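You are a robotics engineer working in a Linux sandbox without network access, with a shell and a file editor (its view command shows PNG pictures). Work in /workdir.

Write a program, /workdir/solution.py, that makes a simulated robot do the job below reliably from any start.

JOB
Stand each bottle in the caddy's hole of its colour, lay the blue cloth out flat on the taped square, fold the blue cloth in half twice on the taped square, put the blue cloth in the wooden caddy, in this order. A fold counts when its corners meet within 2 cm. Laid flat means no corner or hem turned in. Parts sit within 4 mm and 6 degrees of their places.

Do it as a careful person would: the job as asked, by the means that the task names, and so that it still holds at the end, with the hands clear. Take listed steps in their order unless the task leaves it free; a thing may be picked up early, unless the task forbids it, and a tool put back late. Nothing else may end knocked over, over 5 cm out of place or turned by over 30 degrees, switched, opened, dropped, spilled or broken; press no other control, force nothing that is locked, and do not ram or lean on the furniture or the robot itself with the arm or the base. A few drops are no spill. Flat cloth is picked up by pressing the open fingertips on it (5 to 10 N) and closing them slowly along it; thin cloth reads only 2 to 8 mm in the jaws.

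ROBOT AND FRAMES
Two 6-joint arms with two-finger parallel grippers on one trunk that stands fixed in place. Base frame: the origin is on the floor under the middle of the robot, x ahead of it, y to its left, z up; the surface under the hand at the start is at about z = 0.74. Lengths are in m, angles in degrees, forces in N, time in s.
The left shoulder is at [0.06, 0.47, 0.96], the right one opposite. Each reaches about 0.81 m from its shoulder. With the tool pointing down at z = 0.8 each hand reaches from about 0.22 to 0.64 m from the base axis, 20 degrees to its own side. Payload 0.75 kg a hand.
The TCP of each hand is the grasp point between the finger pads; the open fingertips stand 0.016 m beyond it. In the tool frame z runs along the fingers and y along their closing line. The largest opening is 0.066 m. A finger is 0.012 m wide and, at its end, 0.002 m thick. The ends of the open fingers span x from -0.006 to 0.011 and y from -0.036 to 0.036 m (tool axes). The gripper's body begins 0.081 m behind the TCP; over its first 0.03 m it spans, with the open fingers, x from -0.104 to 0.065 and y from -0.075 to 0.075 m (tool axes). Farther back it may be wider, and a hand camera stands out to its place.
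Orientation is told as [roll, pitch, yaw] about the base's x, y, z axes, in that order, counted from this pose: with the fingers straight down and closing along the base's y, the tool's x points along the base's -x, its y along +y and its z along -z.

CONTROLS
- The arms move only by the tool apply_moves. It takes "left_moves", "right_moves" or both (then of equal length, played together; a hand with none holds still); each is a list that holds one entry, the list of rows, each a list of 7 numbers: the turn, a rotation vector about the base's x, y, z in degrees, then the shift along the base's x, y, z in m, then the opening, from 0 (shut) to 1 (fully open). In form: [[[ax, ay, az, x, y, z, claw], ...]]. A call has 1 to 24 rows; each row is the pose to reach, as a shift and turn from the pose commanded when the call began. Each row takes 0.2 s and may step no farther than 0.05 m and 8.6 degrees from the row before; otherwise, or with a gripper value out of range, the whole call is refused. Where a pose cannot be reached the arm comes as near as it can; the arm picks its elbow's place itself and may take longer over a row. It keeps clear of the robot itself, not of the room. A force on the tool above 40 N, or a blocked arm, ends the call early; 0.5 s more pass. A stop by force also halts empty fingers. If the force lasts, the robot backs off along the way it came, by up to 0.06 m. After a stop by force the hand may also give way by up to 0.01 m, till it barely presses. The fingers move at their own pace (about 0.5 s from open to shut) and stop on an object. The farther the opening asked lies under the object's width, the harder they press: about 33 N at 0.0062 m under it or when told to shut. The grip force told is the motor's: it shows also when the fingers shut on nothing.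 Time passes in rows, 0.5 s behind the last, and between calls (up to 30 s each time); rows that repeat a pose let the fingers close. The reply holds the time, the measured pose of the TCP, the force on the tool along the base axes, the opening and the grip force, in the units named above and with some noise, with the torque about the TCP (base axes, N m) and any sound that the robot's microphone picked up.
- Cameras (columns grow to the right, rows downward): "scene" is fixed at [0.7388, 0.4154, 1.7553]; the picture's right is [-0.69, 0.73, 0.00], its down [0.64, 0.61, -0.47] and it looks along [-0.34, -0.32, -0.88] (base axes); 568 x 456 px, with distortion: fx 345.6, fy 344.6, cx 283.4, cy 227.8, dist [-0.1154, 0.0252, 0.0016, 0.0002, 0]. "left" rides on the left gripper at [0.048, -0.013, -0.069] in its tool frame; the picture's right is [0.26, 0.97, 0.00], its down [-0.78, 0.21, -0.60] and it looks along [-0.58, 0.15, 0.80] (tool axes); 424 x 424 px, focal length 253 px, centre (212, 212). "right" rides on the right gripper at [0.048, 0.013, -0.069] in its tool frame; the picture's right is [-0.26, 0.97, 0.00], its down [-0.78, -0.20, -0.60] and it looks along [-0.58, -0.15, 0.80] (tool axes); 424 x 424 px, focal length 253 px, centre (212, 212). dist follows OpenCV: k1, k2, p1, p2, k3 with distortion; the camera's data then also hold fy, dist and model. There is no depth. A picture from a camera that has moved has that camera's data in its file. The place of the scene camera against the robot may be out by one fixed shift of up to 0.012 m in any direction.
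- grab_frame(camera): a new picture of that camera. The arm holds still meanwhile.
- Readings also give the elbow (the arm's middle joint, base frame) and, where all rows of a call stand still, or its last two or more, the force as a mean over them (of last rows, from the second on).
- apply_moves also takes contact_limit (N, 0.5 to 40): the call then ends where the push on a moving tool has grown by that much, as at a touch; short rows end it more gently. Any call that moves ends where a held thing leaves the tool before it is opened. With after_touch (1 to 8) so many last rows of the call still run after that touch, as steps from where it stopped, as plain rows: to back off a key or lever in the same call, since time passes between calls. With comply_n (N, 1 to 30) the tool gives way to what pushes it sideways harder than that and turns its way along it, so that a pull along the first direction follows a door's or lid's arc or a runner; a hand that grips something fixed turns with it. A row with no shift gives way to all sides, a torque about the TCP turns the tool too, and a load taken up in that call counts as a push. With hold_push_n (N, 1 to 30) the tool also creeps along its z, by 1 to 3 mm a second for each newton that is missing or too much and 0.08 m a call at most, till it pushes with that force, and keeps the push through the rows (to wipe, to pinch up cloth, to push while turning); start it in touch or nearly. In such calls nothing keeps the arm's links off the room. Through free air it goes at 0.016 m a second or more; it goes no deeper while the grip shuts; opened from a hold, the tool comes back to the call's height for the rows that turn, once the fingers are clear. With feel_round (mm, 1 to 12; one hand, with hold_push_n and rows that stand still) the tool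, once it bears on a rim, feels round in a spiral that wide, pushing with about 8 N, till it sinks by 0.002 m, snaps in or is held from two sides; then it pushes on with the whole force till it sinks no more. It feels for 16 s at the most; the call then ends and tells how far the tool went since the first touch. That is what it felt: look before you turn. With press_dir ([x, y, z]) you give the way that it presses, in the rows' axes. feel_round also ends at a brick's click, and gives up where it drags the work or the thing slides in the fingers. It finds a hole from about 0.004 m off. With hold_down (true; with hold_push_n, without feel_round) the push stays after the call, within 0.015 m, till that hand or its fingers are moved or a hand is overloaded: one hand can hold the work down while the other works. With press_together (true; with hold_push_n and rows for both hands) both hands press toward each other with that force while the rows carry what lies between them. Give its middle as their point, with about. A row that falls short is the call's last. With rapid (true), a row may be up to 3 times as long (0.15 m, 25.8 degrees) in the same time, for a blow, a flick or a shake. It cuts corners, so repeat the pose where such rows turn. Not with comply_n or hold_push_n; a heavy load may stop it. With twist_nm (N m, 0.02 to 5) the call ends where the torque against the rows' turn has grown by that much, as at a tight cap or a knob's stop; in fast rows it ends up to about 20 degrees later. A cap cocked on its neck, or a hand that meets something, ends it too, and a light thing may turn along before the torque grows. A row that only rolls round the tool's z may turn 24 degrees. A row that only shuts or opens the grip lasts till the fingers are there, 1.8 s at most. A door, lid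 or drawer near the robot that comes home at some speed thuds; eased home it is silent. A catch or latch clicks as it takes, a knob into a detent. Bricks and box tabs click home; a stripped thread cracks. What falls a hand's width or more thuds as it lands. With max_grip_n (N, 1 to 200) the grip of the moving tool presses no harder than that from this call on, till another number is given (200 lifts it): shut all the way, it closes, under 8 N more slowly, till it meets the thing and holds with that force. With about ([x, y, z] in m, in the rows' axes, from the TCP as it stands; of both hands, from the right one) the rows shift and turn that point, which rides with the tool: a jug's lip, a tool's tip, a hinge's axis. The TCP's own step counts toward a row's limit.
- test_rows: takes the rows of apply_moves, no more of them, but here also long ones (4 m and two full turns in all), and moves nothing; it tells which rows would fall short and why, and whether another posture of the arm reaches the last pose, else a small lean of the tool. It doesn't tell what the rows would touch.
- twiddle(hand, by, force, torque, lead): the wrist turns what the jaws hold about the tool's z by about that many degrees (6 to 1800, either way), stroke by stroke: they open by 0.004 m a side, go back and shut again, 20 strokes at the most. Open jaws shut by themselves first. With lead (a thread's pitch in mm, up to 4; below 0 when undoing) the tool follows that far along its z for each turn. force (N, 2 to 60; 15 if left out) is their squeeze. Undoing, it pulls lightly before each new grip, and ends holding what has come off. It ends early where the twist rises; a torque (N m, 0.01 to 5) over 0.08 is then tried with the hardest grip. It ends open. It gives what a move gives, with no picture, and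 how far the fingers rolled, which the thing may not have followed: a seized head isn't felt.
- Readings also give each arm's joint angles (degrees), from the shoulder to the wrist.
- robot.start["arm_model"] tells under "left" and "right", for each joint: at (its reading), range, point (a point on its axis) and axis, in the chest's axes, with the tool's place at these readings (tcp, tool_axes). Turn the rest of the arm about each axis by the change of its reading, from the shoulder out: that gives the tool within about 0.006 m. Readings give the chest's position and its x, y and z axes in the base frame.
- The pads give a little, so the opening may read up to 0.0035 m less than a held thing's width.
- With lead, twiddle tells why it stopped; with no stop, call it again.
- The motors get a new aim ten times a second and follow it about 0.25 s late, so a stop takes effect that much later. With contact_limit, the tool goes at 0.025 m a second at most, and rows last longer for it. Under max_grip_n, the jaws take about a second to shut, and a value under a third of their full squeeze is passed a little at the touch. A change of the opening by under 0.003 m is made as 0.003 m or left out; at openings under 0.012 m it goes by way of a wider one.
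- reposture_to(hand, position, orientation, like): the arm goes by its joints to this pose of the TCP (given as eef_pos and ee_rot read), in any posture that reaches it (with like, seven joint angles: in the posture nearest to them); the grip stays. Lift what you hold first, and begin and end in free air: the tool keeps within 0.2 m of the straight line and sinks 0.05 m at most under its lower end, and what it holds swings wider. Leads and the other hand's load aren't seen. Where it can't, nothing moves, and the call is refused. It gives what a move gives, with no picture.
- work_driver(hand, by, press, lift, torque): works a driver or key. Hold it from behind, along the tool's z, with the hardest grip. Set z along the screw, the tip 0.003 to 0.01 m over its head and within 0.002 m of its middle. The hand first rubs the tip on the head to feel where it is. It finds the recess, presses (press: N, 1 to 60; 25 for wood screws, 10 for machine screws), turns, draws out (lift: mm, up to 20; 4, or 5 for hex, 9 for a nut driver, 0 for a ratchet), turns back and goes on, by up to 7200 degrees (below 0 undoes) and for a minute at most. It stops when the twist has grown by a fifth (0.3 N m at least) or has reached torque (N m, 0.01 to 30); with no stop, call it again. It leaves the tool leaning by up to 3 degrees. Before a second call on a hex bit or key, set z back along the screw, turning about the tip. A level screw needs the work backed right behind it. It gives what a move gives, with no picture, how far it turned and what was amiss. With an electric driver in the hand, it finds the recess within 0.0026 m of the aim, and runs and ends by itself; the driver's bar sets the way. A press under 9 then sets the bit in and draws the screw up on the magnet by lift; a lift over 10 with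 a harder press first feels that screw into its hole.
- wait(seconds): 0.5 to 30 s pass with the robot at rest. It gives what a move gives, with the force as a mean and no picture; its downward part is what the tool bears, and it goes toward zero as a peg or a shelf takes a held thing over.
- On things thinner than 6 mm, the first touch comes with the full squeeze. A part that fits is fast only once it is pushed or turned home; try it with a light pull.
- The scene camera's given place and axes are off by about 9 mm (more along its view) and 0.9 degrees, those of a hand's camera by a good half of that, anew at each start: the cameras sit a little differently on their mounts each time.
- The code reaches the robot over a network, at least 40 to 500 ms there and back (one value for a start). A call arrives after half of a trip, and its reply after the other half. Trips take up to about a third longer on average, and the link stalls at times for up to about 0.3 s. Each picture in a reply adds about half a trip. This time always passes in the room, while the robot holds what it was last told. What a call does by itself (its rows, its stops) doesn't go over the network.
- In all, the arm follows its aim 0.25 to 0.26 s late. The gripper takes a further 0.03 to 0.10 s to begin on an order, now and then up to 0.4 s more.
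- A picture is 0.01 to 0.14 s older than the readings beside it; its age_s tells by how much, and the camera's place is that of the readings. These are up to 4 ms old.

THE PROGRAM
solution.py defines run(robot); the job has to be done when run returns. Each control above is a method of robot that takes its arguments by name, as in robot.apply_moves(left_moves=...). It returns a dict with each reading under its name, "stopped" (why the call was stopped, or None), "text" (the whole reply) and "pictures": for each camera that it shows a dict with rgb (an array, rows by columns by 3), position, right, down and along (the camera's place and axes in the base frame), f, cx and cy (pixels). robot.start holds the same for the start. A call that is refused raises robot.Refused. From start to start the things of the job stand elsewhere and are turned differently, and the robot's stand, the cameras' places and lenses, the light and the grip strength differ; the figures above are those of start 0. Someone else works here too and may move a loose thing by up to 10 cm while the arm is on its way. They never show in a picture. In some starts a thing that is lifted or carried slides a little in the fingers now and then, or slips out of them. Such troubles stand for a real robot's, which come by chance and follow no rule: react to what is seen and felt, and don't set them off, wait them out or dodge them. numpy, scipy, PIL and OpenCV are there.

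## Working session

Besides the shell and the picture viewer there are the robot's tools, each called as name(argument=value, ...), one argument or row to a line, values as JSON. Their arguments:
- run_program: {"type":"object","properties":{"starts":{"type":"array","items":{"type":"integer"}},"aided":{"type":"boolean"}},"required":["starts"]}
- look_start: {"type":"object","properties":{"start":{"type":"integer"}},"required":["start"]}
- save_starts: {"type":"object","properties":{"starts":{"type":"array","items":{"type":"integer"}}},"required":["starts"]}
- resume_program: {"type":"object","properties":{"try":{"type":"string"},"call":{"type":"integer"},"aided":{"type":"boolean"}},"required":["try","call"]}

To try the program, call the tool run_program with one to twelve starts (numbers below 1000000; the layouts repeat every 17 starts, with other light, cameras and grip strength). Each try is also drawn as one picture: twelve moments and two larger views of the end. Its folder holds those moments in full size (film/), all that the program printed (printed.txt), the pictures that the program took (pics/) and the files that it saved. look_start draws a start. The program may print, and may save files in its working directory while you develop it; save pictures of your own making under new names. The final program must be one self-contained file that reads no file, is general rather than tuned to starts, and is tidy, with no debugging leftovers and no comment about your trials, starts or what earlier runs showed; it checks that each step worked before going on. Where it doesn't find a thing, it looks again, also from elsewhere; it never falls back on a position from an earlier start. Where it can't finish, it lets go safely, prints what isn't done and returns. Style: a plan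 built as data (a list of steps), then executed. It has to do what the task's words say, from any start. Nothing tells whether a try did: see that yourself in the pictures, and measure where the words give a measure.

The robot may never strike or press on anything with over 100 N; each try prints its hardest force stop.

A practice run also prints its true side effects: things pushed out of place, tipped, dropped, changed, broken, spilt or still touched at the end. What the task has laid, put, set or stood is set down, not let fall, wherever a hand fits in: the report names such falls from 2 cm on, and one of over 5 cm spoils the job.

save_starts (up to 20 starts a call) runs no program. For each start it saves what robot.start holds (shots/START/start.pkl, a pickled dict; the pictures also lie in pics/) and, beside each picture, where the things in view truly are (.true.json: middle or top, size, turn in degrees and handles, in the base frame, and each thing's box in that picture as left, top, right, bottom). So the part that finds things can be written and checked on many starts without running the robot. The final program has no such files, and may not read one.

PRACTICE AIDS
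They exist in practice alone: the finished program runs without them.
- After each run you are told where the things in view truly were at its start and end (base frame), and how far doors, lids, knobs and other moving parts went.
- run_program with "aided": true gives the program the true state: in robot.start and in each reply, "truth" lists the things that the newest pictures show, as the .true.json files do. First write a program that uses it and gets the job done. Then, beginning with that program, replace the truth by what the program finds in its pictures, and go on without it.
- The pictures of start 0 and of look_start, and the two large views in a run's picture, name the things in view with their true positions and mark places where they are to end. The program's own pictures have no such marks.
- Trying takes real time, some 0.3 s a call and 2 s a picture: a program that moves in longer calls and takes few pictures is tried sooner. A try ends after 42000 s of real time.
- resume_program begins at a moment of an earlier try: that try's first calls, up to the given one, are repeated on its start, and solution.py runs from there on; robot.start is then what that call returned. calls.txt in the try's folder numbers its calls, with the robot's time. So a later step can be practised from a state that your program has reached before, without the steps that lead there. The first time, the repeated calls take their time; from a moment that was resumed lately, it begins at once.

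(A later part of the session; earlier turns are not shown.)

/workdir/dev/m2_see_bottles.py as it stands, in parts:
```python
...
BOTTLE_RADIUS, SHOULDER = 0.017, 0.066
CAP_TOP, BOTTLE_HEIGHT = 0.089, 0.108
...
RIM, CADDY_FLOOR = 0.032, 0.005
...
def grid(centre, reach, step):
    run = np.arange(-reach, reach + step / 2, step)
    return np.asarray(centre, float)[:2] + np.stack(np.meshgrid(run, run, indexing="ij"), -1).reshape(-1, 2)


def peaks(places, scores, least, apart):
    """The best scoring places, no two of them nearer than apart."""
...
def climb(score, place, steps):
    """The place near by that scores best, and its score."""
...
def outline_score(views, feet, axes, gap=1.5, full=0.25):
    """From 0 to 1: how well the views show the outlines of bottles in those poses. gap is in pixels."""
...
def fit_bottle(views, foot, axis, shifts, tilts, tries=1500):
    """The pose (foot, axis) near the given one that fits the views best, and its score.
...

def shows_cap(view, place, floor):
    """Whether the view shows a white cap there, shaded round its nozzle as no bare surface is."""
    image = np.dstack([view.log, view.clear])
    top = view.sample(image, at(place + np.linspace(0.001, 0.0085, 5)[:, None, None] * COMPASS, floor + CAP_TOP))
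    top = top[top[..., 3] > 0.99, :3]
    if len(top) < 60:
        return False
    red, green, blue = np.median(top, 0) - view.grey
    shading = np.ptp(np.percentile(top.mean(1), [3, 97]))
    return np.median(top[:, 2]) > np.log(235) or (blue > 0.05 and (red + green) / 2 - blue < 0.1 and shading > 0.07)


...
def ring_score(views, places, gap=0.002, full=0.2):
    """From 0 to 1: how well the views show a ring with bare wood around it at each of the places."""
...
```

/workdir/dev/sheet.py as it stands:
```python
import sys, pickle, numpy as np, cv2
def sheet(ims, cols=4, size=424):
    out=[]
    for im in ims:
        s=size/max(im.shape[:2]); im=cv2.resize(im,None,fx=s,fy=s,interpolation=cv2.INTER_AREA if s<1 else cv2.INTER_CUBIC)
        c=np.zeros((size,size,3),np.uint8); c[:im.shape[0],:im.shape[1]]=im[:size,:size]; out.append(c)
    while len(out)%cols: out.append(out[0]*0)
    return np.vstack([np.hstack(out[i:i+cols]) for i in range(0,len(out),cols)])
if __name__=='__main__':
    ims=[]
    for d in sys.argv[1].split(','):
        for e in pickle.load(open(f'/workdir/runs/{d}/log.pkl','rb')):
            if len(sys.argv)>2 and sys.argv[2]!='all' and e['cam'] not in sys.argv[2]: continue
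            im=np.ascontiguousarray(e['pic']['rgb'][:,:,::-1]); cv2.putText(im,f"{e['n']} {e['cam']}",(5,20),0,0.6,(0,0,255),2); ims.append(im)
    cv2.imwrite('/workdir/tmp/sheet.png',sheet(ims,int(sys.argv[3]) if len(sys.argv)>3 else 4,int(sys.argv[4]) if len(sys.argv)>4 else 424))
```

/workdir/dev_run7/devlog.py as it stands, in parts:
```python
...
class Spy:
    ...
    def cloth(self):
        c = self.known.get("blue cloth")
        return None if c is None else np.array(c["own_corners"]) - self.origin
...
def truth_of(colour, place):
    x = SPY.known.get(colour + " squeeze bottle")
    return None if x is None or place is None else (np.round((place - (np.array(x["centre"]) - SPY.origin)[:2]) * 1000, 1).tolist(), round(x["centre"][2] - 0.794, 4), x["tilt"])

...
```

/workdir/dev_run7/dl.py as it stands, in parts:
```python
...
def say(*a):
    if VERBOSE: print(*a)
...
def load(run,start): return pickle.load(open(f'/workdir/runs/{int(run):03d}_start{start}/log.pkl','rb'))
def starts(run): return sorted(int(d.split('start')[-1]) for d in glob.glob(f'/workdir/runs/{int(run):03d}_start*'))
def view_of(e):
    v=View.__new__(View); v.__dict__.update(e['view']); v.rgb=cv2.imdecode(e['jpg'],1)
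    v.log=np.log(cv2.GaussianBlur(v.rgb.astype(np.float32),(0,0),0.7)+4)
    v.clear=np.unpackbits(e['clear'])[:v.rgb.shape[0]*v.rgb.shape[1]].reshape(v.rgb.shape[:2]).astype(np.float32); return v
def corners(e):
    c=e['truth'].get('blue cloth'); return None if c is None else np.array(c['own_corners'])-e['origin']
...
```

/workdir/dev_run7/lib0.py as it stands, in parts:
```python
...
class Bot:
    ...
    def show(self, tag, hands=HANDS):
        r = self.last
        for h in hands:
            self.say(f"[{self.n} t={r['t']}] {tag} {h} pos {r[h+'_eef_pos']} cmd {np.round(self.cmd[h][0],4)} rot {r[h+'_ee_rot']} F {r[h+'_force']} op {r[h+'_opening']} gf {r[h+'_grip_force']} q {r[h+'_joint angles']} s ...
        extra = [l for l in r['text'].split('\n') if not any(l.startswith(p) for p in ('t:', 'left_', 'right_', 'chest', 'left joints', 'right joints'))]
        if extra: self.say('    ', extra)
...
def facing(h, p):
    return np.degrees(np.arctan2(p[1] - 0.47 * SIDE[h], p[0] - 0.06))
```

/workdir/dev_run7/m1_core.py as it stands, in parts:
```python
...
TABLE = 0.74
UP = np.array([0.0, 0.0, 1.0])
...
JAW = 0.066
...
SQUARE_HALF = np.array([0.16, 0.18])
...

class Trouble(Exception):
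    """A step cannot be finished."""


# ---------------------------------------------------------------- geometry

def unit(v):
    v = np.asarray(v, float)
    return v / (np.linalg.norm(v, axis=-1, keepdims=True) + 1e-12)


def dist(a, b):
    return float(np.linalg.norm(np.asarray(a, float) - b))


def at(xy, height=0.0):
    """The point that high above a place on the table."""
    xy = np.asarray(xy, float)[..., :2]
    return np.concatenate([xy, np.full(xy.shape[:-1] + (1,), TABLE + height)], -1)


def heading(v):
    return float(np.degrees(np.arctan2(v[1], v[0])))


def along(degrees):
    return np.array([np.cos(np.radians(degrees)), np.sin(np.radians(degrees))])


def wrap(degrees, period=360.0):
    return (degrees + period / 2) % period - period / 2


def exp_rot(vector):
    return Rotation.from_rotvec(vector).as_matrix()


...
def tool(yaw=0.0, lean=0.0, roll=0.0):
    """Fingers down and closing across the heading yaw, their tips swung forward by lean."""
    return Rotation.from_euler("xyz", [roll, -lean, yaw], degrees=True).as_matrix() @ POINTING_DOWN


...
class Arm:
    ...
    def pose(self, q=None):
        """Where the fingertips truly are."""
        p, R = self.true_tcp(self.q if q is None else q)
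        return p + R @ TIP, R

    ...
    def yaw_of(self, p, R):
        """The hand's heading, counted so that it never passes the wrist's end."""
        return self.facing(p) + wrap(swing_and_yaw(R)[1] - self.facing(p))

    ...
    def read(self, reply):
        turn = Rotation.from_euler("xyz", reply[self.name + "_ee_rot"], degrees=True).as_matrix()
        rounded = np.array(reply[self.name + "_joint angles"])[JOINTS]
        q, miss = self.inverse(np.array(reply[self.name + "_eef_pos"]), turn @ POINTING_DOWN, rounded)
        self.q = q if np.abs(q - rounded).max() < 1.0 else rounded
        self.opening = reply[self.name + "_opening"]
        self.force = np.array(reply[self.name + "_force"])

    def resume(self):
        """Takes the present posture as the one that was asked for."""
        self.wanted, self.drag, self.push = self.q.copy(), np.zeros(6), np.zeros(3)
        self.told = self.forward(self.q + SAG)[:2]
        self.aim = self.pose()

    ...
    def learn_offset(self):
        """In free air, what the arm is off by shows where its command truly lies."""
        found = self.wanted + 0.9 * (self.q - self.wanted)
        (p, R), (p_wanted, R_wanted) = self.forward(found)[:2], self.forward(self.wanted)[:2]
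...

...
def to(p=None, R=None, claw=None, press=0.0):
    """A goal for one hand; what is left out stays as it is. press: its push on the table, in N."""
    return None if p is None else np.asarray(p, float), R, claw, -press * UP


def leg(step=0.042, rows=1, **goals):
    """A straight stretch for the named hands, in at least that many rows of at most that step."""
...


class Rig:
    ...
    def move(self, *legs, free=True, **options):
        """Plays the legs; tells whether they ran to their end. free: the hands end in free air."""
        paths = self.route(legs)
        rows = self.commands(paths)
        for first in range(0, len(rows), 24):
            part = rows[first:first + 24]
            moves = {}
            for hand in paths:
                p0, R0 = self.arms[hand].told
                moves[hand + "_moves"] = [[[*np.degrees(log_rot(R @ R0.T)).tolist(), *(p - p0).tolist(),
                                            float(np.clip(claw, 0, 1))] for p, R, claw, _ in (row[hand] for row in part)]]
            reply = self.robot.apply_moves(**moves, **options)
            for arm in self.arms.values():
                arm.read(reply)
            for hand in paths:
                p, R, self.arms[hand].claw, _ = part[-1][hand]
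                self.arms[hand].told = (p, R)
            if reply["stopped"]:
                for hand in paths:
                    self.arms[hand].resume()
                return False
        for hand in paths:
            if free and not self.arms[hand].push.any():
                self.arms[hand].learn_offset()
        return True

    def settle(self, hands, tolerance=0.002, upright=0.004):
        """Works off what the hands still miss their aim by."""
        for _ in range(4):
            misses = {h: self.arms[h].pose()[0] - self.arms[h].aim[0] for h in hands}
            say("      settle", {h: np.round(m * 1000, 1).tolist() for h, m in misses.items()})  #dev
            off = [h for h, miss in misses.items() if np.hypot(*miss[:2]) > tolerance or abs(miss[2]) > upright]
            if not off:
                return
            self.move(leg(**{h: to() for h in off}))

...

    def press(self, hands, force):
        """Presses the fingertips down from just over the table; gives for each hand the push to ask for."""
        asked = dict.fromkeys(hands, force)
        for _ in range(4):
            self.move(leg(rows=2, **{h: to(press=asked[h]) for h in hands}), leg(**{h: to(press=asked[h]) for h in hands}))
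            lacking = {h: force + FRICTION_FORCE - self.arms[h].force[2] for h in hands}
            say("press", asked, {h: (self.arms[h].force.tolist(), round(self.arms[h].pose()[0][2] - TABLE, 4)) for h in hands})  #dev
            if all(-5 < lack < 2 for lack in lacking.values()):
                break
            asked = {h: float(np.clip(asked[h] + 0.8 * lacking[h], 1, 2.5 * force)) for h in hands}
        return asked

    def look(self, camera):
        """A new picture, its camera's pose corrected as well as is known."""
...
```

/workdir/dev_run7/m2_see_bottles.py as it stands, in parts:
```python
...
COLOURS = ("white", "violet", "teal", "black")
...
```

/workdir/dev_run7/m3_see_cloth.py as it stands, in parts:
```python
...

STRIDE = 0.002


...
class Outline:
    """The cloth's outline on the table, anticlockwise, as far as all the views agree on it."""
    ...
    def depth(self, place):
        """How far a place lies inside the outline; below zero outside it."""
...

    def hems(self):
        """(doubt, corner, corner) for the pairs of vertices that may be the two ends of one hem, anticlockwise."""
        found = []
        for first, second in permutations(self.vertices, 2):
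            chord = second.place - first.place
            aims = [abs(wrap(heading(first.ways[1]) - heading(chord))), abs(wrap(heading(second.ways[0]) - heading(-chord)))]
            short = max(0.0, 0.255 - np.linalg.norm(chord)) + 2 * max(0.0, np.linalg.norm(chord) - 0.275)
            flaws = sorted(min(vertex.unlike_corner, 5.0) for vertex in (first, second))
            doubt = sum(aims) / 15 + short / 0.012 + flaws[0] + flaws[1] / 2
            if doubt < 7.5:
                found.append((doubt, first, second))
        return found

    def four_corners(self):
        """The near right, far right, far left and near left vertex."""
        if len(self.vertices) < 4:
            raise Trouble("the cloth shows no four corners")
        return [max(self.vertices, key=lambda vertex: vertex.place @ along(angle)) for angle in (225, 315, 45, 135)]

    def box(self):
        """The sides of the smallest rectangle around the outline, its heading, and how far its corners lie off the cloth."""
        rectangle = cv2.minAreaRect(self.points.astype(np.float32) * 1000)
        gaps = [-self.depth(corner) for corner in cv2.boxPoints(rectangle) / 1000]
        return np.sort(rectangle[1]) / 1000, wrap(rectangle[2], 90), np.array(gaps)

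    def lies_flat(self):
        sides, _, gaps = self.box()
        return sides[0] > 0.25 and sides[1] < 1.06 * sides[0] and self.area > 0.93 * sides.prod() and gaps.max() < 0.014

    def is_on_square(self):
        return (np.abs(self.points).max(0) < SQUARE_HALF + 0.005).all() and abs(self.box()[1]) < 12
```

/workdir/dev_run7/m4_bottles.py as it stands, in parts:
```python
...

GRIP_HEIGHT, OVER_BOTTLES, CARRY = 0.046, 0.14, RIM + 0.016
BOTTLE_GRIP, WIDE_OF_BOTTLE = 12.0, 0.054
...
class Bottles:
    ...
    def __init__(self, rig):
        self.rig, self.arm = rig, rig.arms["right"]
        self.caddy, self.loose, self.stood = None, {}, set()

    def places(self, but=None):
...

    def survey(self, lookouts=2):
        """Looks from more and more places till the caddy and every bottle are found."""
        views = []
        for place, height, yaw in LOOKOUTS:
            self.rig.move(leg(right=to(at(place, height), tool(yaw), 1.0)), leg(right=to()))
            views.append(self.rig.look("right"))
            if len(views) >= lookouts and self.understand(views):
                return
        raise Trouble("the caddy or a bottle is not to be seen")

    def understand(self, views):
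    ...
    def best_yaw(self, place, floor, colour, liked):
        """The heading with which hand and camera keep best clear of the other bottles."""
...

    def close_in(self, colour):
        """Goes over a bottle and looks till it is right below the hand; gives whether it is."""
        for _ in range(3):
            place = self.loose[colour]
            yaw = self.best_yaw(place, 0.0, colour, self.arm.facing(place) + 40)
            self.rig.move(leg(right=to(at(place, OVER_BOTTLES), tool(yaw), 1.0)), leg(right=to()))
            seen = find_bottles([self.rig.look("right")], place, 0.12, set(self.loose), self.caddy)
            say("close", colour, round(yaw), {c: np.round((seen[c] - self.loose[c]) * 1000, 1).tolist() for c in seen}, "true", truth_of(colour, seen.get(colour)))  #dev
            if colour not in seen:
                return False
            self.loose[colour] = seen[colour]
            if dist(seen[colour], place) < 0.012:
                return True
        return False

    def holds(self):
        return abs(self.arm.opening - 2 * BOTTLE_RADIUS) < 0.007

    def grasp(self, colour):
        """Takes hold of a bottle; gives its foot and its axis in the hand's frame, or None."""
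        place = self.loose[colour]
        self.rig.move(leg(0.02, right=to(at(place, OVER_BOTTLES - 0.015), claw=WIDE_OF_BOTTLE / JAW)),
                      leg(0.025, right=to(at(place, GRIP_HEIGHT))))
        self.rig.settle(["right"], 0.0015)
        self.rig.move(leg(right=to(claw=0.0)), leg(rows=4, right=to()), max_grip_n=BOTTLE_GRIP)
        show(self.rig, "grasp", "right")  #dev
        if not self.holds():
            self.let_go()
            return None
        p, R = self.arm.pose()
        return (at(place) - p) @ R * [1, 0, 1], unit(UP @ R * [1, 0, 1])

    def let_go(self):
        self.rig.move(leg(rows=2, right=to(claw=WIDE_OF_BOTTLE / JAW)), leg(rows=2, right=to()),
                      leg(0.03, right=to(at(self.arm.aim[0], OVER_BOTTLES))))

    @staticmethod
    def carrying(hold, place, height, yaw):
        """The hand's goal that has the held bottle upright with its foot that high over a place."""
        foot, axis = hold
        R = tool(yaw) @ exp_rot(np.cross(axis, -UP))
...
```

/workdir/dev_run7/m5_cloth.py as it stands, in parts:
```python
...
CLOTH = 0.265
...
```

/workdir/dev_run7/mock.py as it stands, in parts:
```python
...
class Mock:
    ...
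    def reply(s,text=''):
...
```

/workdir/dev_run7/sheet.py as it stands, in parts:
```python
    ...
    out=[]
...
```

```bash
cd /workdir/dev; python3 - <<'E'
s=open('m1_core.py').read()
s=s.replace('''class Trouble(Exception):
    """A step cannot be finished."""
''','''class Trouble(Exception):
    """An attempt at a step has gone wrong."""


class Stopped(Trouble):
    """The robot has ended a move early."""
''')
s=s.replace('''        """Plays the legs; tells whether they ran to their end. free: the hands end in free air."""''','''        """Plays the legs. free: the hands end in free air."""''')
s=s.replace('''                    self.arms[hand].resume()
                return False
''','''                    self.arms[hand].resume()
                raise Stopped(reply["stopped"])
''')
s=s.replace('''                self.arms[hand].learn_offset()
        return True
''','''                self.arms[hand].learn_offset()
''')
a=s.index('    def settle(self'); b=s.index('    def press(self')
s=s[:a]+'''    def come_anew(self, **goals):
        """Comes down on the goals from a little above, so that the joints' friction acts as it did before."""
        goals = {h: (self.arms[h].aim[0] if goal[0] is None else goal[0], *goal[1:]) for h, goal in goals.items()}
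        self.move(leg(rows=2, **{h: (goal[0] + 0.009 * UP, *goal[1:]) for h, goal in goals.items()}), leg(rows=2, **goals))

    def settle(self, hands, tolerance=0.002, upright=0.003):
        """Works off what the hands still miss their aim by."""
        for _ in range(3):
            misses = {h: self.arms[h].pose()[0] - self.arms[h].aim[0] for h in hands}
            say("      settle", {h: np.round(m * 1000, 1).tolist() for h, m in misses.items()})  #dev
            off = [h for h, miss in misses.items() if np.hypot(*miss[:2]) > tolerance or abs(miss[2]) > upright]
            if not off:
                return
            self.come_anew(**{h: to() for h in off})

'''+s[b:]
open('m1_core.py','w').write(s)
E
cat > t31.py <<'E'
# survey scores with the present m2, and the close-up test
from dl import *
rng=np.random.default_rng(1)
def nearest_bottle(view,place,reach=0.05):
    places=grid(place,reach,0.004)
    scores=outline_score([view],at(places),np.tile(UP,(len(places),1)),4,0.3)
    fits=[fit_bottle([view],at(p),UP,np.eye(3)[:2]*0.003,[],200) for p in peaks(places,scores,0.8*scores.max(),0.012)[:5]]
    return sorted(fits,key=lambda f:-f[2])
for s in starts(7):
    L=load(7,s); seen=set(); row=[]
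    for e in L:
        if e['cam']=='right' and e['hands']['right'][2]>0.06 and abs(e['hands']['right'][0][2]-TABLE-0.14)<0.01 and e['tag']=='' and e['n']<100:
            v=view_of(e); key=tuple(np.round(v.tool[0][:2],2))
            if key in seen: continue
            seen.add(key)
            B={c:np.array(e['truth'][c+' squeeze bottle']['centre'])-e['origin'] for c in COLOURS}
            col=min(COLOURS,key=lambda c:dist(B[c][:2],v.tool[0][:2]))
            if dist(B[col][:2],v.tool[0][:2])>0.01: continue
            F=nearest_bottle(v,v.tool[0][:2],0.04)
            row.append(f"{col[0]}:"+",".join(f"{dist(f[0][:2],B[col][:2])*1000:.0f}/{f[2]:.2f}" for f in F[:2]))
    print(s,' '.join(row))
E
python3 t31.py
```

```text
0 w:6/0.50 v:1/0.59 v:2/0.56
1 w:70/0.52,5/0.46 v:1/0.54 v:1/0.51
2 w:39/0.48,2/0.41 w:2/0.54,61/0.40 v:1/0.56 v:2/0.53
3 w:57/0.77,3/0.49 v:2/0.61,2/0.60
4 w:35/0.46,4/0.42 v:0/0.58,1/0.56 v:0/0.56 v:2/0.53 v:1/0.54
5 w:3/0.59,40/0.51 w:3/0.55,58/0.45 w:3/0.52,60/0.49
6 w:3/0.34,8/0.30 v:1/0.55
7 w:3/0.43,46/0.41 v:2/0.54
8 w:3/0.50,50/0.45 w:1/0.61,53/0.49
9 w:62/0.54,55/0.54 v:2/0.65,26/0.55
10 w:37/0.47,3/0.40 w:68/0.44,35/0.43 v:3/0.66,26/0.55 t:2/0.59
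11 w:3/0.39,57/0.34 w:2/0.53,62/0.46
```

```bash
cd /workdir/dev; cat > t32.py <<'E'
# candidate hems against the truth
from dl import *
run=int(sys.argv[1])
rows=[]
for s in starts(run):
    L=load(run,s)
    for i,e in enumerate(L):
        if e['tag']=='surveyl' and 0.25<e['truth']['blue cloth']['lies_open']<0.9:
            o=Outline([view_of(e),view_of(L[i+1])]); C=corners(L[i+1])[:,:2]; out=[]
            if not o.found or np.abs(o.centre).max()>0.16: continue
            for a,b in permutations(o.vertices,2):
                ch=b.place-a.place; l=np.linalg.norm(ch)
                if not 0.19<l<0.295: continue
                n=len(o.points); idx=(a.index+np.arange((b.index-a.index)%n))%n
                if len(idx)*STRIDE>1.35*l: continue
                dev=(o.points[idx]-a.place)@along(heading(ch)-90)
                da,db=[np.linalg.norm(C-v.place,axis=1) for v in (a,b)]
                ok=any(da[k]<0.028 and db[(k+d)%4]<0.028 for k in range(4) for d in (1,-1))
                dbl=(np.sort(da)[1]<0.035) or (np.sort(db)[1]<0.035)
                aims=[abs(wrap(heading(a.ways[1])-heading(ch))),abs(wrap(heading(b.ways[0])-heading(-ch)))]
                out.append(f"{'OK' if ok else 'no'}{'2' if dbl else ''} l{l*1000:.0f} dev{dev.min()*1000:.0f}/{dev.max()*1000:.0f} a{a.angle:.0f}/{b.angle:.0f} u{a.unlike_corner:.1f}/{b.unlike_corner:.1f} aim{sum(aims):.0f}")
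            print(f"s{s}:{e['n']} o{e['truth']['blue cloth']['lies_open']}",' | '.join(out))
E
python3 t32.py 7 | cut -c1-260
```

```text
s0:89 o0.32 no l215 dev-1/36 a82/111 u5.1/2.5 aim42 | no l206 dev-9/60 a70/90 u6.1/0.9 aim77
s0:124 o0.47 OK l201 dev-18/2 a74/143 u4.7/5.3 aim4 | OK l217 dev-15/11 a74/149 u4.7/6.6 aim27 | OK l252 dev-3/39 a74/136 u4.7/5.1 aim44 | OK l250 dev-4/28 a143/98 u5.3/1.5 aim56 | no l245 dev-4/46 a143/122 u5.3/2.9 aim140 | OK l237 dev-0/19 a149/98 u6.6/1.5 a
s0:160 o0.66 no l282 dev-4/95 a130/98 u3.6/2.6 aim87 | OK l268 dev-0/5 a81/98 u1.9/2.6 aim8 | OK l210 dev-8/3 a98/34 u2.6/15.1 aim29
s1:92 o0.31 
s1:130 o0.66 no l235 dev-17/0 a117/100 u2.3/5.3 aim48 | no l261 dev-7/14 a117/60 u2.3/9.4 aim25 | no l211 dev-1/28 a100/91 u5.3/1.0 aim63 | OK l202 dev-24/0 a60/91 u9.4/1.0 aim42 | OK l273 dev-3/12 a91/91 u1.0/2.2 aim15
s1:148 o0.65 no l271 dev-2/6 a117/34 u2.0/10.6 aim6 | OK l197 dev-18/2 a34/114 u10.6/3.9 aim35 | OK l258 dev-3/10 a114/109 u3.9/2.5 aim36
s1:178 o0.72 no l246 dev-15/1 a90/80 u2.9/1.3 aim31 | OK l215 dev-1/9 a80/118 u1.3/3.3 aim15 | OK l271 dev-3/12 a118/92 u3.3/1.3 aim35
s1:214 o0.51 OK l221 dev-4/2 a41/106 u7.4/4.5 aim8 | OK l257 dev0/54 a41/134 u7.4/4.2 aim47 | OK l257 dev-4/16 a106/79 u4.5/5.8 aim11
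s1:247 o0.37 no l284 dev-1/28 a107/54 u3.1/5.4 aim28 | OK l250 dev-3/28 a54/106 u5.4/4.5 aim15 | no l191 dev-0/33 a133/73 u3.7/8.1 aim35
s2:115 o0.31 
s2:150 o0.64 no l257 dev-1/6 a76/116 u6.4/3.2 aim20 | no l286 dev-3/113 a116/88 u3.2/1.0 aim90 | OK l252 dev-1/5 a99/88 u1.2/1.0 aim11 | no l213 dev-2/17 a88/76 u1.0/6.4 aim13 | no l263 dev-7/39 a147/116 u5.3/3.2 aim104
s2:205 o0.46 no l202 dev-6/43 a146/136 u5.3/3.4 aim34 | no l282 dev2/56 a114/49 u2.5/5.7 aim48
s2:243 o0.37 no l201 dev-2/55 a91/126 u2.5/4.7 aim62
s2:258 o0.4 OK l240 dev-2/98 a128/99 u4.5/1.9 aim87
s3:90 o0.32 no l215 dev0/41 a24/113 u9.9/2.2 aim92
s3:105 o0.37 
s3:144 o0.8 no l254 dev-1/40 a128/108 u3.3/1.9 aim52 | OK l266 dev-1/6 a108/88 u1.9/1.3 aim7 | OK l231 dev-2/6 a88/124 u1.3/3.7 aim11 | no l250 dev-2/35 a88/150 u1.3/6.4 aim72
s4:117 o0.28 no l199 dev0/52 a59/94 u8.7/2.5 aim44
s4:156 o0.53 OK l260 dev-2/11 a75/96 u3.1/2.4 aim20 | OK l240 dev-5/8 a96/49 u2.4/14.3 aim8
s4:236 o0.43 no l200 dev-8/63 a117/82 u5.5/4.1 aim63 | no l240 dev-3/54 a82/94 u4.1/3.1 aim54 | no l208 dev-3/42 a94/154 u3.1/6.0 aim53 | no l223 dev-3/55 a94/111 u3.1/3.8 aim79
s5:103 o0.35 no l227 dev-3/49 a96/90 u1.0/2.0 aim29 | no l229 dev1/63 a96/124 u1.0/6.4 aim117 | OK2 l194 dev-8/46 a90/87 u2.0/1.2 aim67 | no l237 dev-2/91 a62/96 u4.9/1.0 aim88
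s5:138 o0.52 OK l233 dev-4/16 a89/86 u4.5/2.9 aim4 | OK l255 dev-4/4 a86/46 u2.9/7.6 aim3
s5:163 o0.81 OK l274 dev-1/14 a85/90 u1.5/2.1 aim19 | OK l260 dev-5/9 a58/87 u7.8/2.3 aim11 | OK l237 dev-3/1 a87/85 u2.3/1.5 aim6
s5:213 o0.89 OK l269 dev-1/4 a93/96 u1.9/1.0 aim6 | OK l217 dev-1/6 a96/104 u1.0/1.8 aim14 | OK l270 dev-2/1 a104/85 u1.8/1.5 aim4 | OK l224 dev-3/0 a85/93 u1.5/1.9 aim2
s5:250 o0.68 OK l244 dev-1/11 a103/90 u3.0/2.0 aim16 | OK l267 dev-3/11 a90/88 u2.0/4.9 aim17
s6:91 o0.28 no l213 dev-0/30 a94/92 u3.2/3.0 aim40
s6:130 o0.69 OK l268 dev1/24 a108/89 u2.5/0.9 aim44 | OK l245 dev-2/3 a89/94 u0.9/2.4 aim3
s6:232 o0.5 OK2 l238 dev0/9 a57/101 u10.8/1.2 aim13 | OK2 l238 dev-2/36 a101/57 u1.2/2.7 aim62
s7:172 o0.35 no l223 dev-15/6 a144/58 u5.3/3.3 aim44 | OK l205 dev-1/10 a58/111 u3.3/2.8 aim19
s7:192 o0.39 OK l203 dev-1/74 a131/81 u4.2/2.6 aim84 | no l265 dev-4/71 a121/52 u4.0/5.7 aim68 | no l247 dev-23/43 a162/52 u6.7/5.7 aim62 | no l211 dev-57/0 a81/52 u2.6/5.7 aim64 | OK l218 dev0/26 a52/131 u5.7/4.2 aim65
s7:212 o0.28 no l192 dev-2/14 a94/79 u1.3/1.4 aim25
s7:232 o0.28 no l206 dev-26/6 a132/91 u3.3/1.3 aim29 | no l211 dev-0/55 a91/136 u1.3/4.6 aim89 | no l241 dev-1/64 a94/85 u1.0/1.4 aim59 | no l241 dev-21/13 a85/91 u1.4/1.3 aim24
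s7:256 o0.29 no l218 dev-29/8 a134/123 u3.4/3.8 aim42 | no l227 dev-13/33 a134/89 u3.4/3.7 aim79 | no l220 dev-2/39 a123/140 u3.8/4.9 aim109 | no l216 dev-1/25 a89/140 u3.7/4.9 aim23 | no l260 dev0/76 a89/82 u3.7/1.9 aim86 | no l220 dev-32/8 a82/132 u1.9/4.0 a
s8:99 o0.27 
s8:137 o0.64 no l293 dev0/16 a64/121 u8.3/2.6 aim21 | no l267 dev-2/99 a121/91 u2.6/1.5 aim93 | OK l247 dev-3/2 a99/91 u1.9/1.5 aim3 | OK l236 dev-13/2 a91/64 u1.5/8.3 aim18
s9:113 o0.39 no l232 dev-0/5 a126/148 u3.1/5.0 aim8 | OK l226 dev-16/39 a60/117 u9.0/4.2 aim21 | OK l211 dev-28/11 a117/37 u3.2/7.2 aim48 | no l259 dev0/33 a37/148 u7.2/5.0 aim59
s9:149 o0.5 OK l216 dev-1/13 a54/135 u4.4/4.1 aim10 | OK l236 dev-0/23 a54/146 u4.4/5.0 aim56 | no l234 dev0/59 a135/122 u4.1/3.2 aim111 | OK l225 dev-35/10 a135/61 u4.1/4.1 aim48 | no l209 dev0/58 a146/122 u5.0/3.2 aim76 | OK l197 dev-38/1 a146/61 u5.0/4.1 ai
s9:186 o0.57 no l254 dev-24/-1 a129/131 u3.7/4.1 aim46 | OK l215 dev-2/8 a59/136 u8.1/4.4 aim7 | OK l234 dev-2/17 a59/138 u8.1/4.3 aim39 | no l256 dev1/64 a136/129 u4.4/3.7 aim140 | OK l256 dev-1/17 a136/100 u4.4/2.5 aim43 | no l241 dev2/63 a138/129 u4.3/3.7 a
s10:133 o0.3 no l191 dev-2/52 a98/101 u2.1/2.3 aim48
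s10:171 o0.52 no l272 dev-2/36 a85/92 u2.3/1.0 aim59 | no l286 dev2/60 a85/120 u2.3/3.7 aim134 | no l250 dev-14/1 a117/92 u2.9/1.0 aim12 | no l273 dev-1/56 a117/120 u2.9/3.7 aim69 | no l268 dev-0/72 a92/89 u1.0/0.7 aim84 | OK l242 dev-1/33 a120/89 u3.7/0.7 aim
s10:250 o0.5 no l249 dev-3/22 a91/122 u1.7/3.7 aim25 | no l199 dev-1/31 a100/17 u2.8/13.8 aim31
s10:289 o0.65 no l234 dev-20/5 a122/96 u4.1/4.2 aim10 | OK l251 dev-0/33 a96/94 u4.2/2.5 aim44 | OK l245 dev-4/4 a94/91 u2.5/2.3 aim7
s11:142 o0.46 no l269 dev1/24 a128/100 u3.3/4.7 aim33 | no l222 dev0/37 a100/88 u4.7/1.2 aim32 | OK l239 dev-2/55 a93/92 u1.7/3.8 aim11 | no l203 dev-2/46 a88/128 u1.2/3.3 aim71
s11:179 o0.49 OK2 l232 dev-2/36 a92/95 u2.4/2.1 aim66 | OK2 l240 dev-5/7 a95/73 u2.1/7.4 aim7
s11:242 o0.3 no l253 dev2/53 a99/91 u1.7/0.9 aim111 | no l259 dev2/29 a107/91 u2.0/0.9 aim38 | no l279 dev2/93 a107/64 u2.0/3.3 aim116 | no l259 dev-49/6 a64/99 u3.3/1.7 aim26 | no l279 dev-27/30 a64/107 u3.3/2.0 aim58 | no l207 dev-34/11 a64/135 u3.3/4.4 aim7
s11:278 o0.68 no l277 dev-20/1 a90/93 u1.8/1.8 aim24 | OK l260 dev-1/14 a87/110 u0.6/3.3 aim24 | OK l233 dev-3/14 a110/90 u3.3/1.8 aim27
```

```bash
cd /workdir; python3 - <<'E'
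import re,glob,ast
n=0
for s in range(12):
    cur=[];mode=''
    for l in open(f'runs/007_start{s}/out.txt'):
        if 'SPREAD' in l: mode='SP'
        if 'OPEN UP' in l: mode='OU'
        m=re.search(r'stretch ([0-9.]+) ([0-9.]+) (\[\[.*\]\]) (\[.*\])',l)
        if m:
            F=ast.literal_eval(m[3]); op=ast.literal_eval(m[4])
            cur.append(f"{float(m[1])*1000:.0f}:{(float(m[1])-float(m[2]))*1000:.0f}:{F[1][1]-F[0][1]:.0f}"+('X' if min(op)<0.0005 else ''))
        elif cur and 'stretch' not in l:
            if mode=='SP': print(s,mode,' '.join(cur))
            cur=[]
E
grep -h "  hem" runs/007_start*/out.txt | grep -c None; grep -h "  hem" runs/007_start*/out.txt | wc -l
```

```text
0 SP 256:18:16 276:36:17
0 SP 256:23:29
0 SP 236:15:13 256:31:12
1 SP 263:1:14 283:3:18 303:7:28 323:18:46 343:21:53 363:35:77
2 SP 240:14:21 260:31:10
2 SP 221:5:25 241:17:40 261:15:37
2 SP 281:2:1X 301:-1:15X 321:-1:14X 341:1:12X 361:0:11X
3 SP 257:13:26 277:31:20
3 SP 243:6:18 263:22:16 283:39:22
3 SP 244:7:18 264:24:18
4 SP 238:-2:-4 258:10:2 278:26:13
4 SP 253:5:20 273:12:36
4 SP 293:3:-1X 313:2:13X 333:-1:13X 353:0:14X 373:0:12X
5 SP 216:-1:20 236:10:24 256:27:23
5 SP 259:6:24 279:18:43 299:30:64
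5 SP 253:10:30 273:24:54
5 SP 231:14:25 251:30:17
6 SP 234:18:20 254:34:20
6 SP 236:16:13 256:33:19
8 SP 246:24:27
8 SP 240:8:27 260:13:32
8 SP 280:4:-1 300:2:12 320:3:13 340:1:12 360:2:12 380:1:12
9 SP 228:21:19 248:40:22
9 SP 240:10:31 260:24:52
9 SP 241:1:16 261:10:29 281:24:52
10 SP 236:3:4 256:18:21 276:35:31
10 SP 267:23:22
10 SP 262:2:17 282:8:25 302:9:25
10 SP 322:1:0X 342:0:14X 362:2:14X
10 SP 237:9:22 257:24:15
11 SP 245:13:20 265:28:16
49
102
```

```bash
cd /workdir/dev; python3 - <<'E'
s=open('m2_see_bottles.py').read()
s=s.replace('''def shows_cap(view''','''def bottle_near(view, place, others):
    """Where a close view best shows a standing bottle near a place, the other bottles aside."""
    places = grid(place, 0.044, 0.004)
    for other in others:
        places = places[np.linalg.norm(places - other, axis=1) > 1.6 * BOTTLE_RADIUS]
    scores = outline_score([view], at(places), np.tile(UP, (len(places), 1)), 4, 0.3)
    fits = [fit_bottle([view], at(peak), UP, np.eye(3)[:2] * 0.003, [], 200)
            for peak in peaks(places, scores, 0.8 * scores.max(), 0.012)[:5]]
    return max(fits, key=lambda fit: fit[2], default=(at(place), UP, 0.0))


def shows_cap(view''')
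open('m2_see_bottles.py','w').write(s)

s=open('m4_bottles.py').read()
a=s.index('    def close_in(self')
s=s[:a]+'''    def close_in(self, colour):
        """Goes over a bottle and makes sure that it has not been moved meanwhile."""
        place = self.loose[colour]
        yaw = self.best_yaw(place, 0.0, colour, self.arm.facing(place) + 40)
        self.rig.move(leg(right=to(at(place, OVER_BOTTLES), tool(yaw), 1.0)), leg(right=to()))
        foot, _, score = bottle_near(self.rig.look("right"), place, self.places(colour))
        say("close", colour, round(yaw), np.round((foot[:2] - place) * 1000, 1), round(score, 2), "true", truth_of(colour, foot[:2]))  #dev
        if score > 0.3 and dist(foot[:2], place) < 0.007:
            self.loose[colour] = (place + foot[:2]) / 2
        elif colour not in self.doubted or dist(self.doubted[colour], place) > 0.005:
            self.doubted[colour] = place
            raise Trouble(f"the {colour} bottle may have been moved")

    def holds(self):
        return self.hold is not None and abs(self.arm.opening - 2 * BOTTLE_RADIUS) < 0.005

    def held_pose(self, pose=None):
        """The foot and the axis of the held bottle."""
        p, R = pose or self.arm.pose()
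        return p + R @ self.hold[0], R @ self.hold[1]

    def look_at_hold(self):
        """Sees how the bottle now sits in the fingers; gives the picture."""
        if not self.holds():
            raise Trouble("the bottle is not in the hand")
        view = self.rig.look("right")
        p, R = view.tool
        fits = [fit_bottle([view], *self.held_pose(view.tool), doubt * R.T * [[0.003], [0.001], [0.003]], doubt * R.T[:2] * [[0.05], [0.02]])
                for doubt in (1, 3)]
        foot, axis, score = max(fits, key=lambda fit: fit[2] + 0.02 * (fit is fits[0]))
        say("  hold", np.round((foot - self.held_pose(view.tool)[0]) * 1000, 1), np.round(np.degrees(axis[:2]), 1), [round(f[2], 2) for f in fits], "foot", np.round((foot - at([0, 0])) * 1000, 1), "true", truth_of(self.colour, foot[:2]))  #dev
        if score > 0.35:
            self.hold = (foot - p) @ R, axis @ R
        return view

    def grasp(self, colour):
        """Takes hold of a standing bottle and lifts it off the table."""
        place = self.loose[colour]
        self.rig.move(leg(0.02, right=to(at(place, OVER_BOTTLES - 0.015), claw=WIDE_OF_BOTTLE / JAW)),
                      leg(0.025, right=to(at(place, GRIP_HEIGHT))))
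        self.rig.settle(["right"])
        self.rig.move(leg(right=to(claw=0.0)), leg(rows=4, right=to()), max_grip_n=BOTTLE_GRIP)
        p, R = self.arm.pose()
        self.colour, self.hold = colour, ((at(place) - p) @ R * [1, 0, 1], unit(UP @ R * [1, 0, 1]))
        if self.holds():
            self.rig.move(leg(0.008, right=to(self.arm.aim[0] + 0.024 * UP)))
        self.look_at_hold()

    def let_go(self):
        self.hold, p = None, self.arm.aim[0]
        self.rig.move(leg(rows=2, right=to(claw=WIDE_OF_BOTTLE / JAW)), leg(rows=2, right=to()),
                      leg(0.03, right=to(at(p, max(OVER_BOTTLES, p[2] - TABLE)))))

    def carrying(self, place, height, yaw):
        """The hand's goal that has the held bottle upright with its foot that high over a place."""
        foot, axis = self.hold
        R = tool(yaw) @ exp_rot(np.cross(axis, -UP))
        return to(at(place, height) - R @ foot, R)

    def way(self, start, end):
        """Places to pass on a low way that keeps clear of the other bottles, or None."""
        others = self.places(self.colour)

        def cost(via):
            track = np.vstack([np.linspace(start, via, 20), np.linspace(via, end, 20)])
            room = cdist(track, others).min() if len(others) else 1.0
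            return dist(start, via) + dist(via, end) + 30 * max(0.0, 0.054 - room), room

        vias = [via for via in grid((start + end) / 2, 0.2, 0.02) if via[0] > -SQUARE_HALF[0] - 0.015]
        via = min(vias, key=cost)
        return [via, end] if cost(via)[1] > 2 * BOTTLE_RADIUS + 0.008 else None

    def carry(self, end, yaw):
        """Carries the held bottle as low as the way allows."""
        start, first_yaw = self.held_pose()[0][:2], self.arm.yaw_of(*self.arm.aim)
        way = self.way(start, end)
        height, way = (CARRY, way) if way else (BOTTLE_HEIGHT + 0.02, [end])
        shares = np.cumsum(np.linalg.norm(np.diff([start, *way], axis=0), axis=1) + 1e-6)
        yaws = first_yaw + (yaw - first_yaw) * shares / shares[-1]
        self.rig.move(leg(0.012, right=self.carrying(start, height, first_yaw)), leg(right=to()),
                      *(leg(0.018, right=self.carrying(place, height, y)) for place, y in zip(way, yaws)),
                      leg(right=to()), leg(0.01, rows=2, right=self.carrying(end, RIM + 0.007, yaw)))

    def insert(self, hole, yaw):
        """Brings the held bottle right over the hole under it, and lowers it to the hole's floor."""
        rig = self.rig
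        for attempt in range(10):
            view = self.look_at_hold()
            found, score = climb(lambda near: ring_score([view], near, 0.001, 0.4), hole, (0.002, 0.0006, 0.0002))
            if score < 0.3:
                raise Trouble("the hole is not under the bottle")
            hole, miss = found, self.held_pose(view.tool)[0] - at(found, RIM + 0.005)
            say("  ring", round(float(score), 2), "miss", np.round(miss * 1000, 1))  #dev
            if np.hypot(*miss[:2]) < 0.0011 + 0.0002 * attempt and miss[2] > -0.005:
                rig.move(leg(0.004, right=to(self.arm.aim[0] - (0.013 + miss[2]) * UP)), free=False)
                show(rig, "entered", "right")  #dev
                if self.held_pose()[0][2] < TABLE + RIM - 0.004:
                    rig.move(leg(0.007, right=to(self.arm.aim[0] - (RIM - 0.008 - CADDY_FLOOR) * UP)), free=False)
                    self.look_at_hold()
                    if self.held_pose()[0][2] < TABLE + CADDY_FLOOR + 0.007:
                        return
                rig.move(leg(0.008, right=self.carrying(hole, RIM + 0.005, yaw)))
            rig.come_anew(right=self.carrying(hole, RIM + 0.005, yaw))
        raise Trouble(f"the {self.colour} bottle does not go into its hole")

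    def stand_next(self):
        colour = max(self.loose, key=lambda name: self.caddy.hole(name)[1])
        self.close_in(colour)
        self.grasp(colour)
        hole = self.caddy.hole(colour)
        yaw = self.best_yaw(hole, CADDY_FLOOR, colour, 90)
        self.carry(hole, yaw)
        self.insert(hole, yaw)
        self.let_go()

    def set_free(self):
        """Stands a held bottle back where it was taken, and lifts the open hand clear."""
        if self.holds():
            place = self.loose[self.colour]
            yaw = self.best_yaw(place, 0.0, self.colour, self.arm.facing(place) + 40)
            self.carry(place, yaw)
            self.look_at_hold()
            self.rig.move(leg(0.008, right=self.carrying(place, -0.001, yaw)), free=False)
        self.let_go()
'''
s=s.replace('''        self.caddy, self.loose, self.stood = None, {}, set()
''','''        self.caddy, self.loose, self.stood, self.doubted = None, {}, set(), {}
        # The bottle in the hand: its colour, and its foot and axis in the hand's frame.
        self.colour, self.hold = None, None
''')
s=s.replace('''    def survey(self, lookouts=2):
        """Looks from more and more places till the caddy and every bottle are found."""
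        views = []
''','''    def all_stand(self):
        """Looks from more and more places till the caddy and every bottle are found; gives whether all are in it."""
        views, lookouts = [], 1 if self.caddy and not self.doubted else 2
''').replace('''self.understand(views):
                return
''','''self.understand(views):
                return not self.loose
''').replace("CARRY = 0.046, 0.14, RIM + 0.016","CARRY = 0.046, 0.14, RIM + 0.014")
open('m4_bottles.py','w').write(s)

s=open('m3_see_cloth.py').read()
a=s.index('    def hems(self')
s=s[:a]+'''    def hems(self):
        """(doubt, corner, corner) for the pairs of vertices that may be the two ends of one hem, anticlockwise."""
        found = []
        for first, second in permutations(self.vertices, 2):
            chord, length = second.place - first.place, dist(second.place, first.place)
            aims = abs(wrap(heading(first.ways[1]) - heading(chord))) + abs(wrap(heading(second.ways[0]) - heading(-chord)))
            stretch = np.roll(self.points, -first.index, 0)[:(second.index - first.index) % len(self.points) + 1]
            bulge = np.abs((stretch - first.place) @ along(heading(chord) - 90)).max()
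            misfit = max(0.0, CLOTH[0] - length) / 0.02 + max(0.0, length - CLOTH[1]) / 0.005
            flaws = sorted(min(vertex.unlike_corner, 5.0) for vertex in (first, second))
            doubt = aims / 18 + min(bulge, 0.04) / 0.025 + misfit + flaws[0] / 1.5 + flaws[1] / 4
            if doubt < 7.5:
                found.append((doubt, first, second))
        return found

    @cached_property
    def box(self):
        """The near right, far right, far left and near left corner of the smallest rectangle around the outline."""
        corners = cv2.boxPoints(cv2.minAreaRect(self.points.astype(np.float32) * 1000)).astype(float) / 1000
        return np.array(sorted(corners, key=lambda corner: (heading(corner - corners.mean(0)) + 180) % 360))

    @property
    def sides(self):
        """The box's length away from the robot, and across."""
        return np.linalg.norm(self.box[[1, 3]] - self.box[0], axis=1)

    @property
    def skew(self):
        return heading(self.box[1] - self.box[0])

    @property
    def gaps(self):
        """How far the box's corners lie off the cloth."""
        return np.array([-self.depth(corner) for corner in self.box])

    def corner_near(self, place):
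        """The vertex at a corner of the box, or one made up for it."""
        return min(self.vertices, key=lambda vertex: dist(vertex.place, place))

    def is_spread(self, slack):
        """Whether the outline is as long and as wide as the whole cloth, and fills its box."""
        return (np.sort(self.sides) > CLOTH - slack).all() and self.area > (0.965 - 4 * slack) * self.sides.prod()

    def is_on_square(self):
        return (np.abs(self.points).max(0) < SQUARE_HALF + 0.005).all() and abs(self.skew) < 12
'''
s=s.replace("STRIDE = 0.002\n","CLOTH = np.array([0.256, 0.274])\nSTRIDE = 0.002\n")
a=s.index('    def corner_near'); b=s.index('    def is_spread')
s=s[:a]+s[b:]
open('m3_see_cloth.py','w').write(s)
E
cat > t32.py <<'E'
# candidate hems against the truth
from dl import *
run=int(sys.argv[1]); row=[]
for s in starts(run):
    L=load(run,s)
    for i,e in enumerate(L):
        if e['tag']=='surveyl' and 0.25<e['truth']['blue cloth']['lies_open']<0.9:
            o=Outline([view_of(e),view_of(L[i+1])]); C=corners(L[i+1])[:,:2]; out=[]
            if not o.found or np.abs(o.centre).max()>0.16: continue
            for d,a,b in sorted(o.hems(),key=lambda h:h[0])[:3]:
                da,db=[np.linalg.norm(C-v.place,axis=1) for v in (a,b)]
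                ok=any(da[k]<0.028 and db[(k+j)%4]<0.028 for k in range(4) for j in (1,-1))
                out.append(f"{'+' if ok else '-'}{d:.1f}")
            row.append(f"o{e['truth']['blue cloth']['lies_open']}:"+','.join(out))
print('  '.join(sorted(row)))
E
python3 t32.py 7
```

```text
Traceback (most recent call last):
  File "/workdir/dev/t32.py", line 10, in <module>
    for d,a,b in sorted(o.hems(),key=lambda h:h[0])[:3]:
                        ~~~~~~^^
  File "m3_see_cloth.py", line 85, in hems
    misfit = max(0.0, CLOTH[0] - length) / 0.02 + max(0.0, length - CLOTH[1]) / 0.005
                      ~~~~~^^^
TypeError: 'float' object is not subscriptable
```

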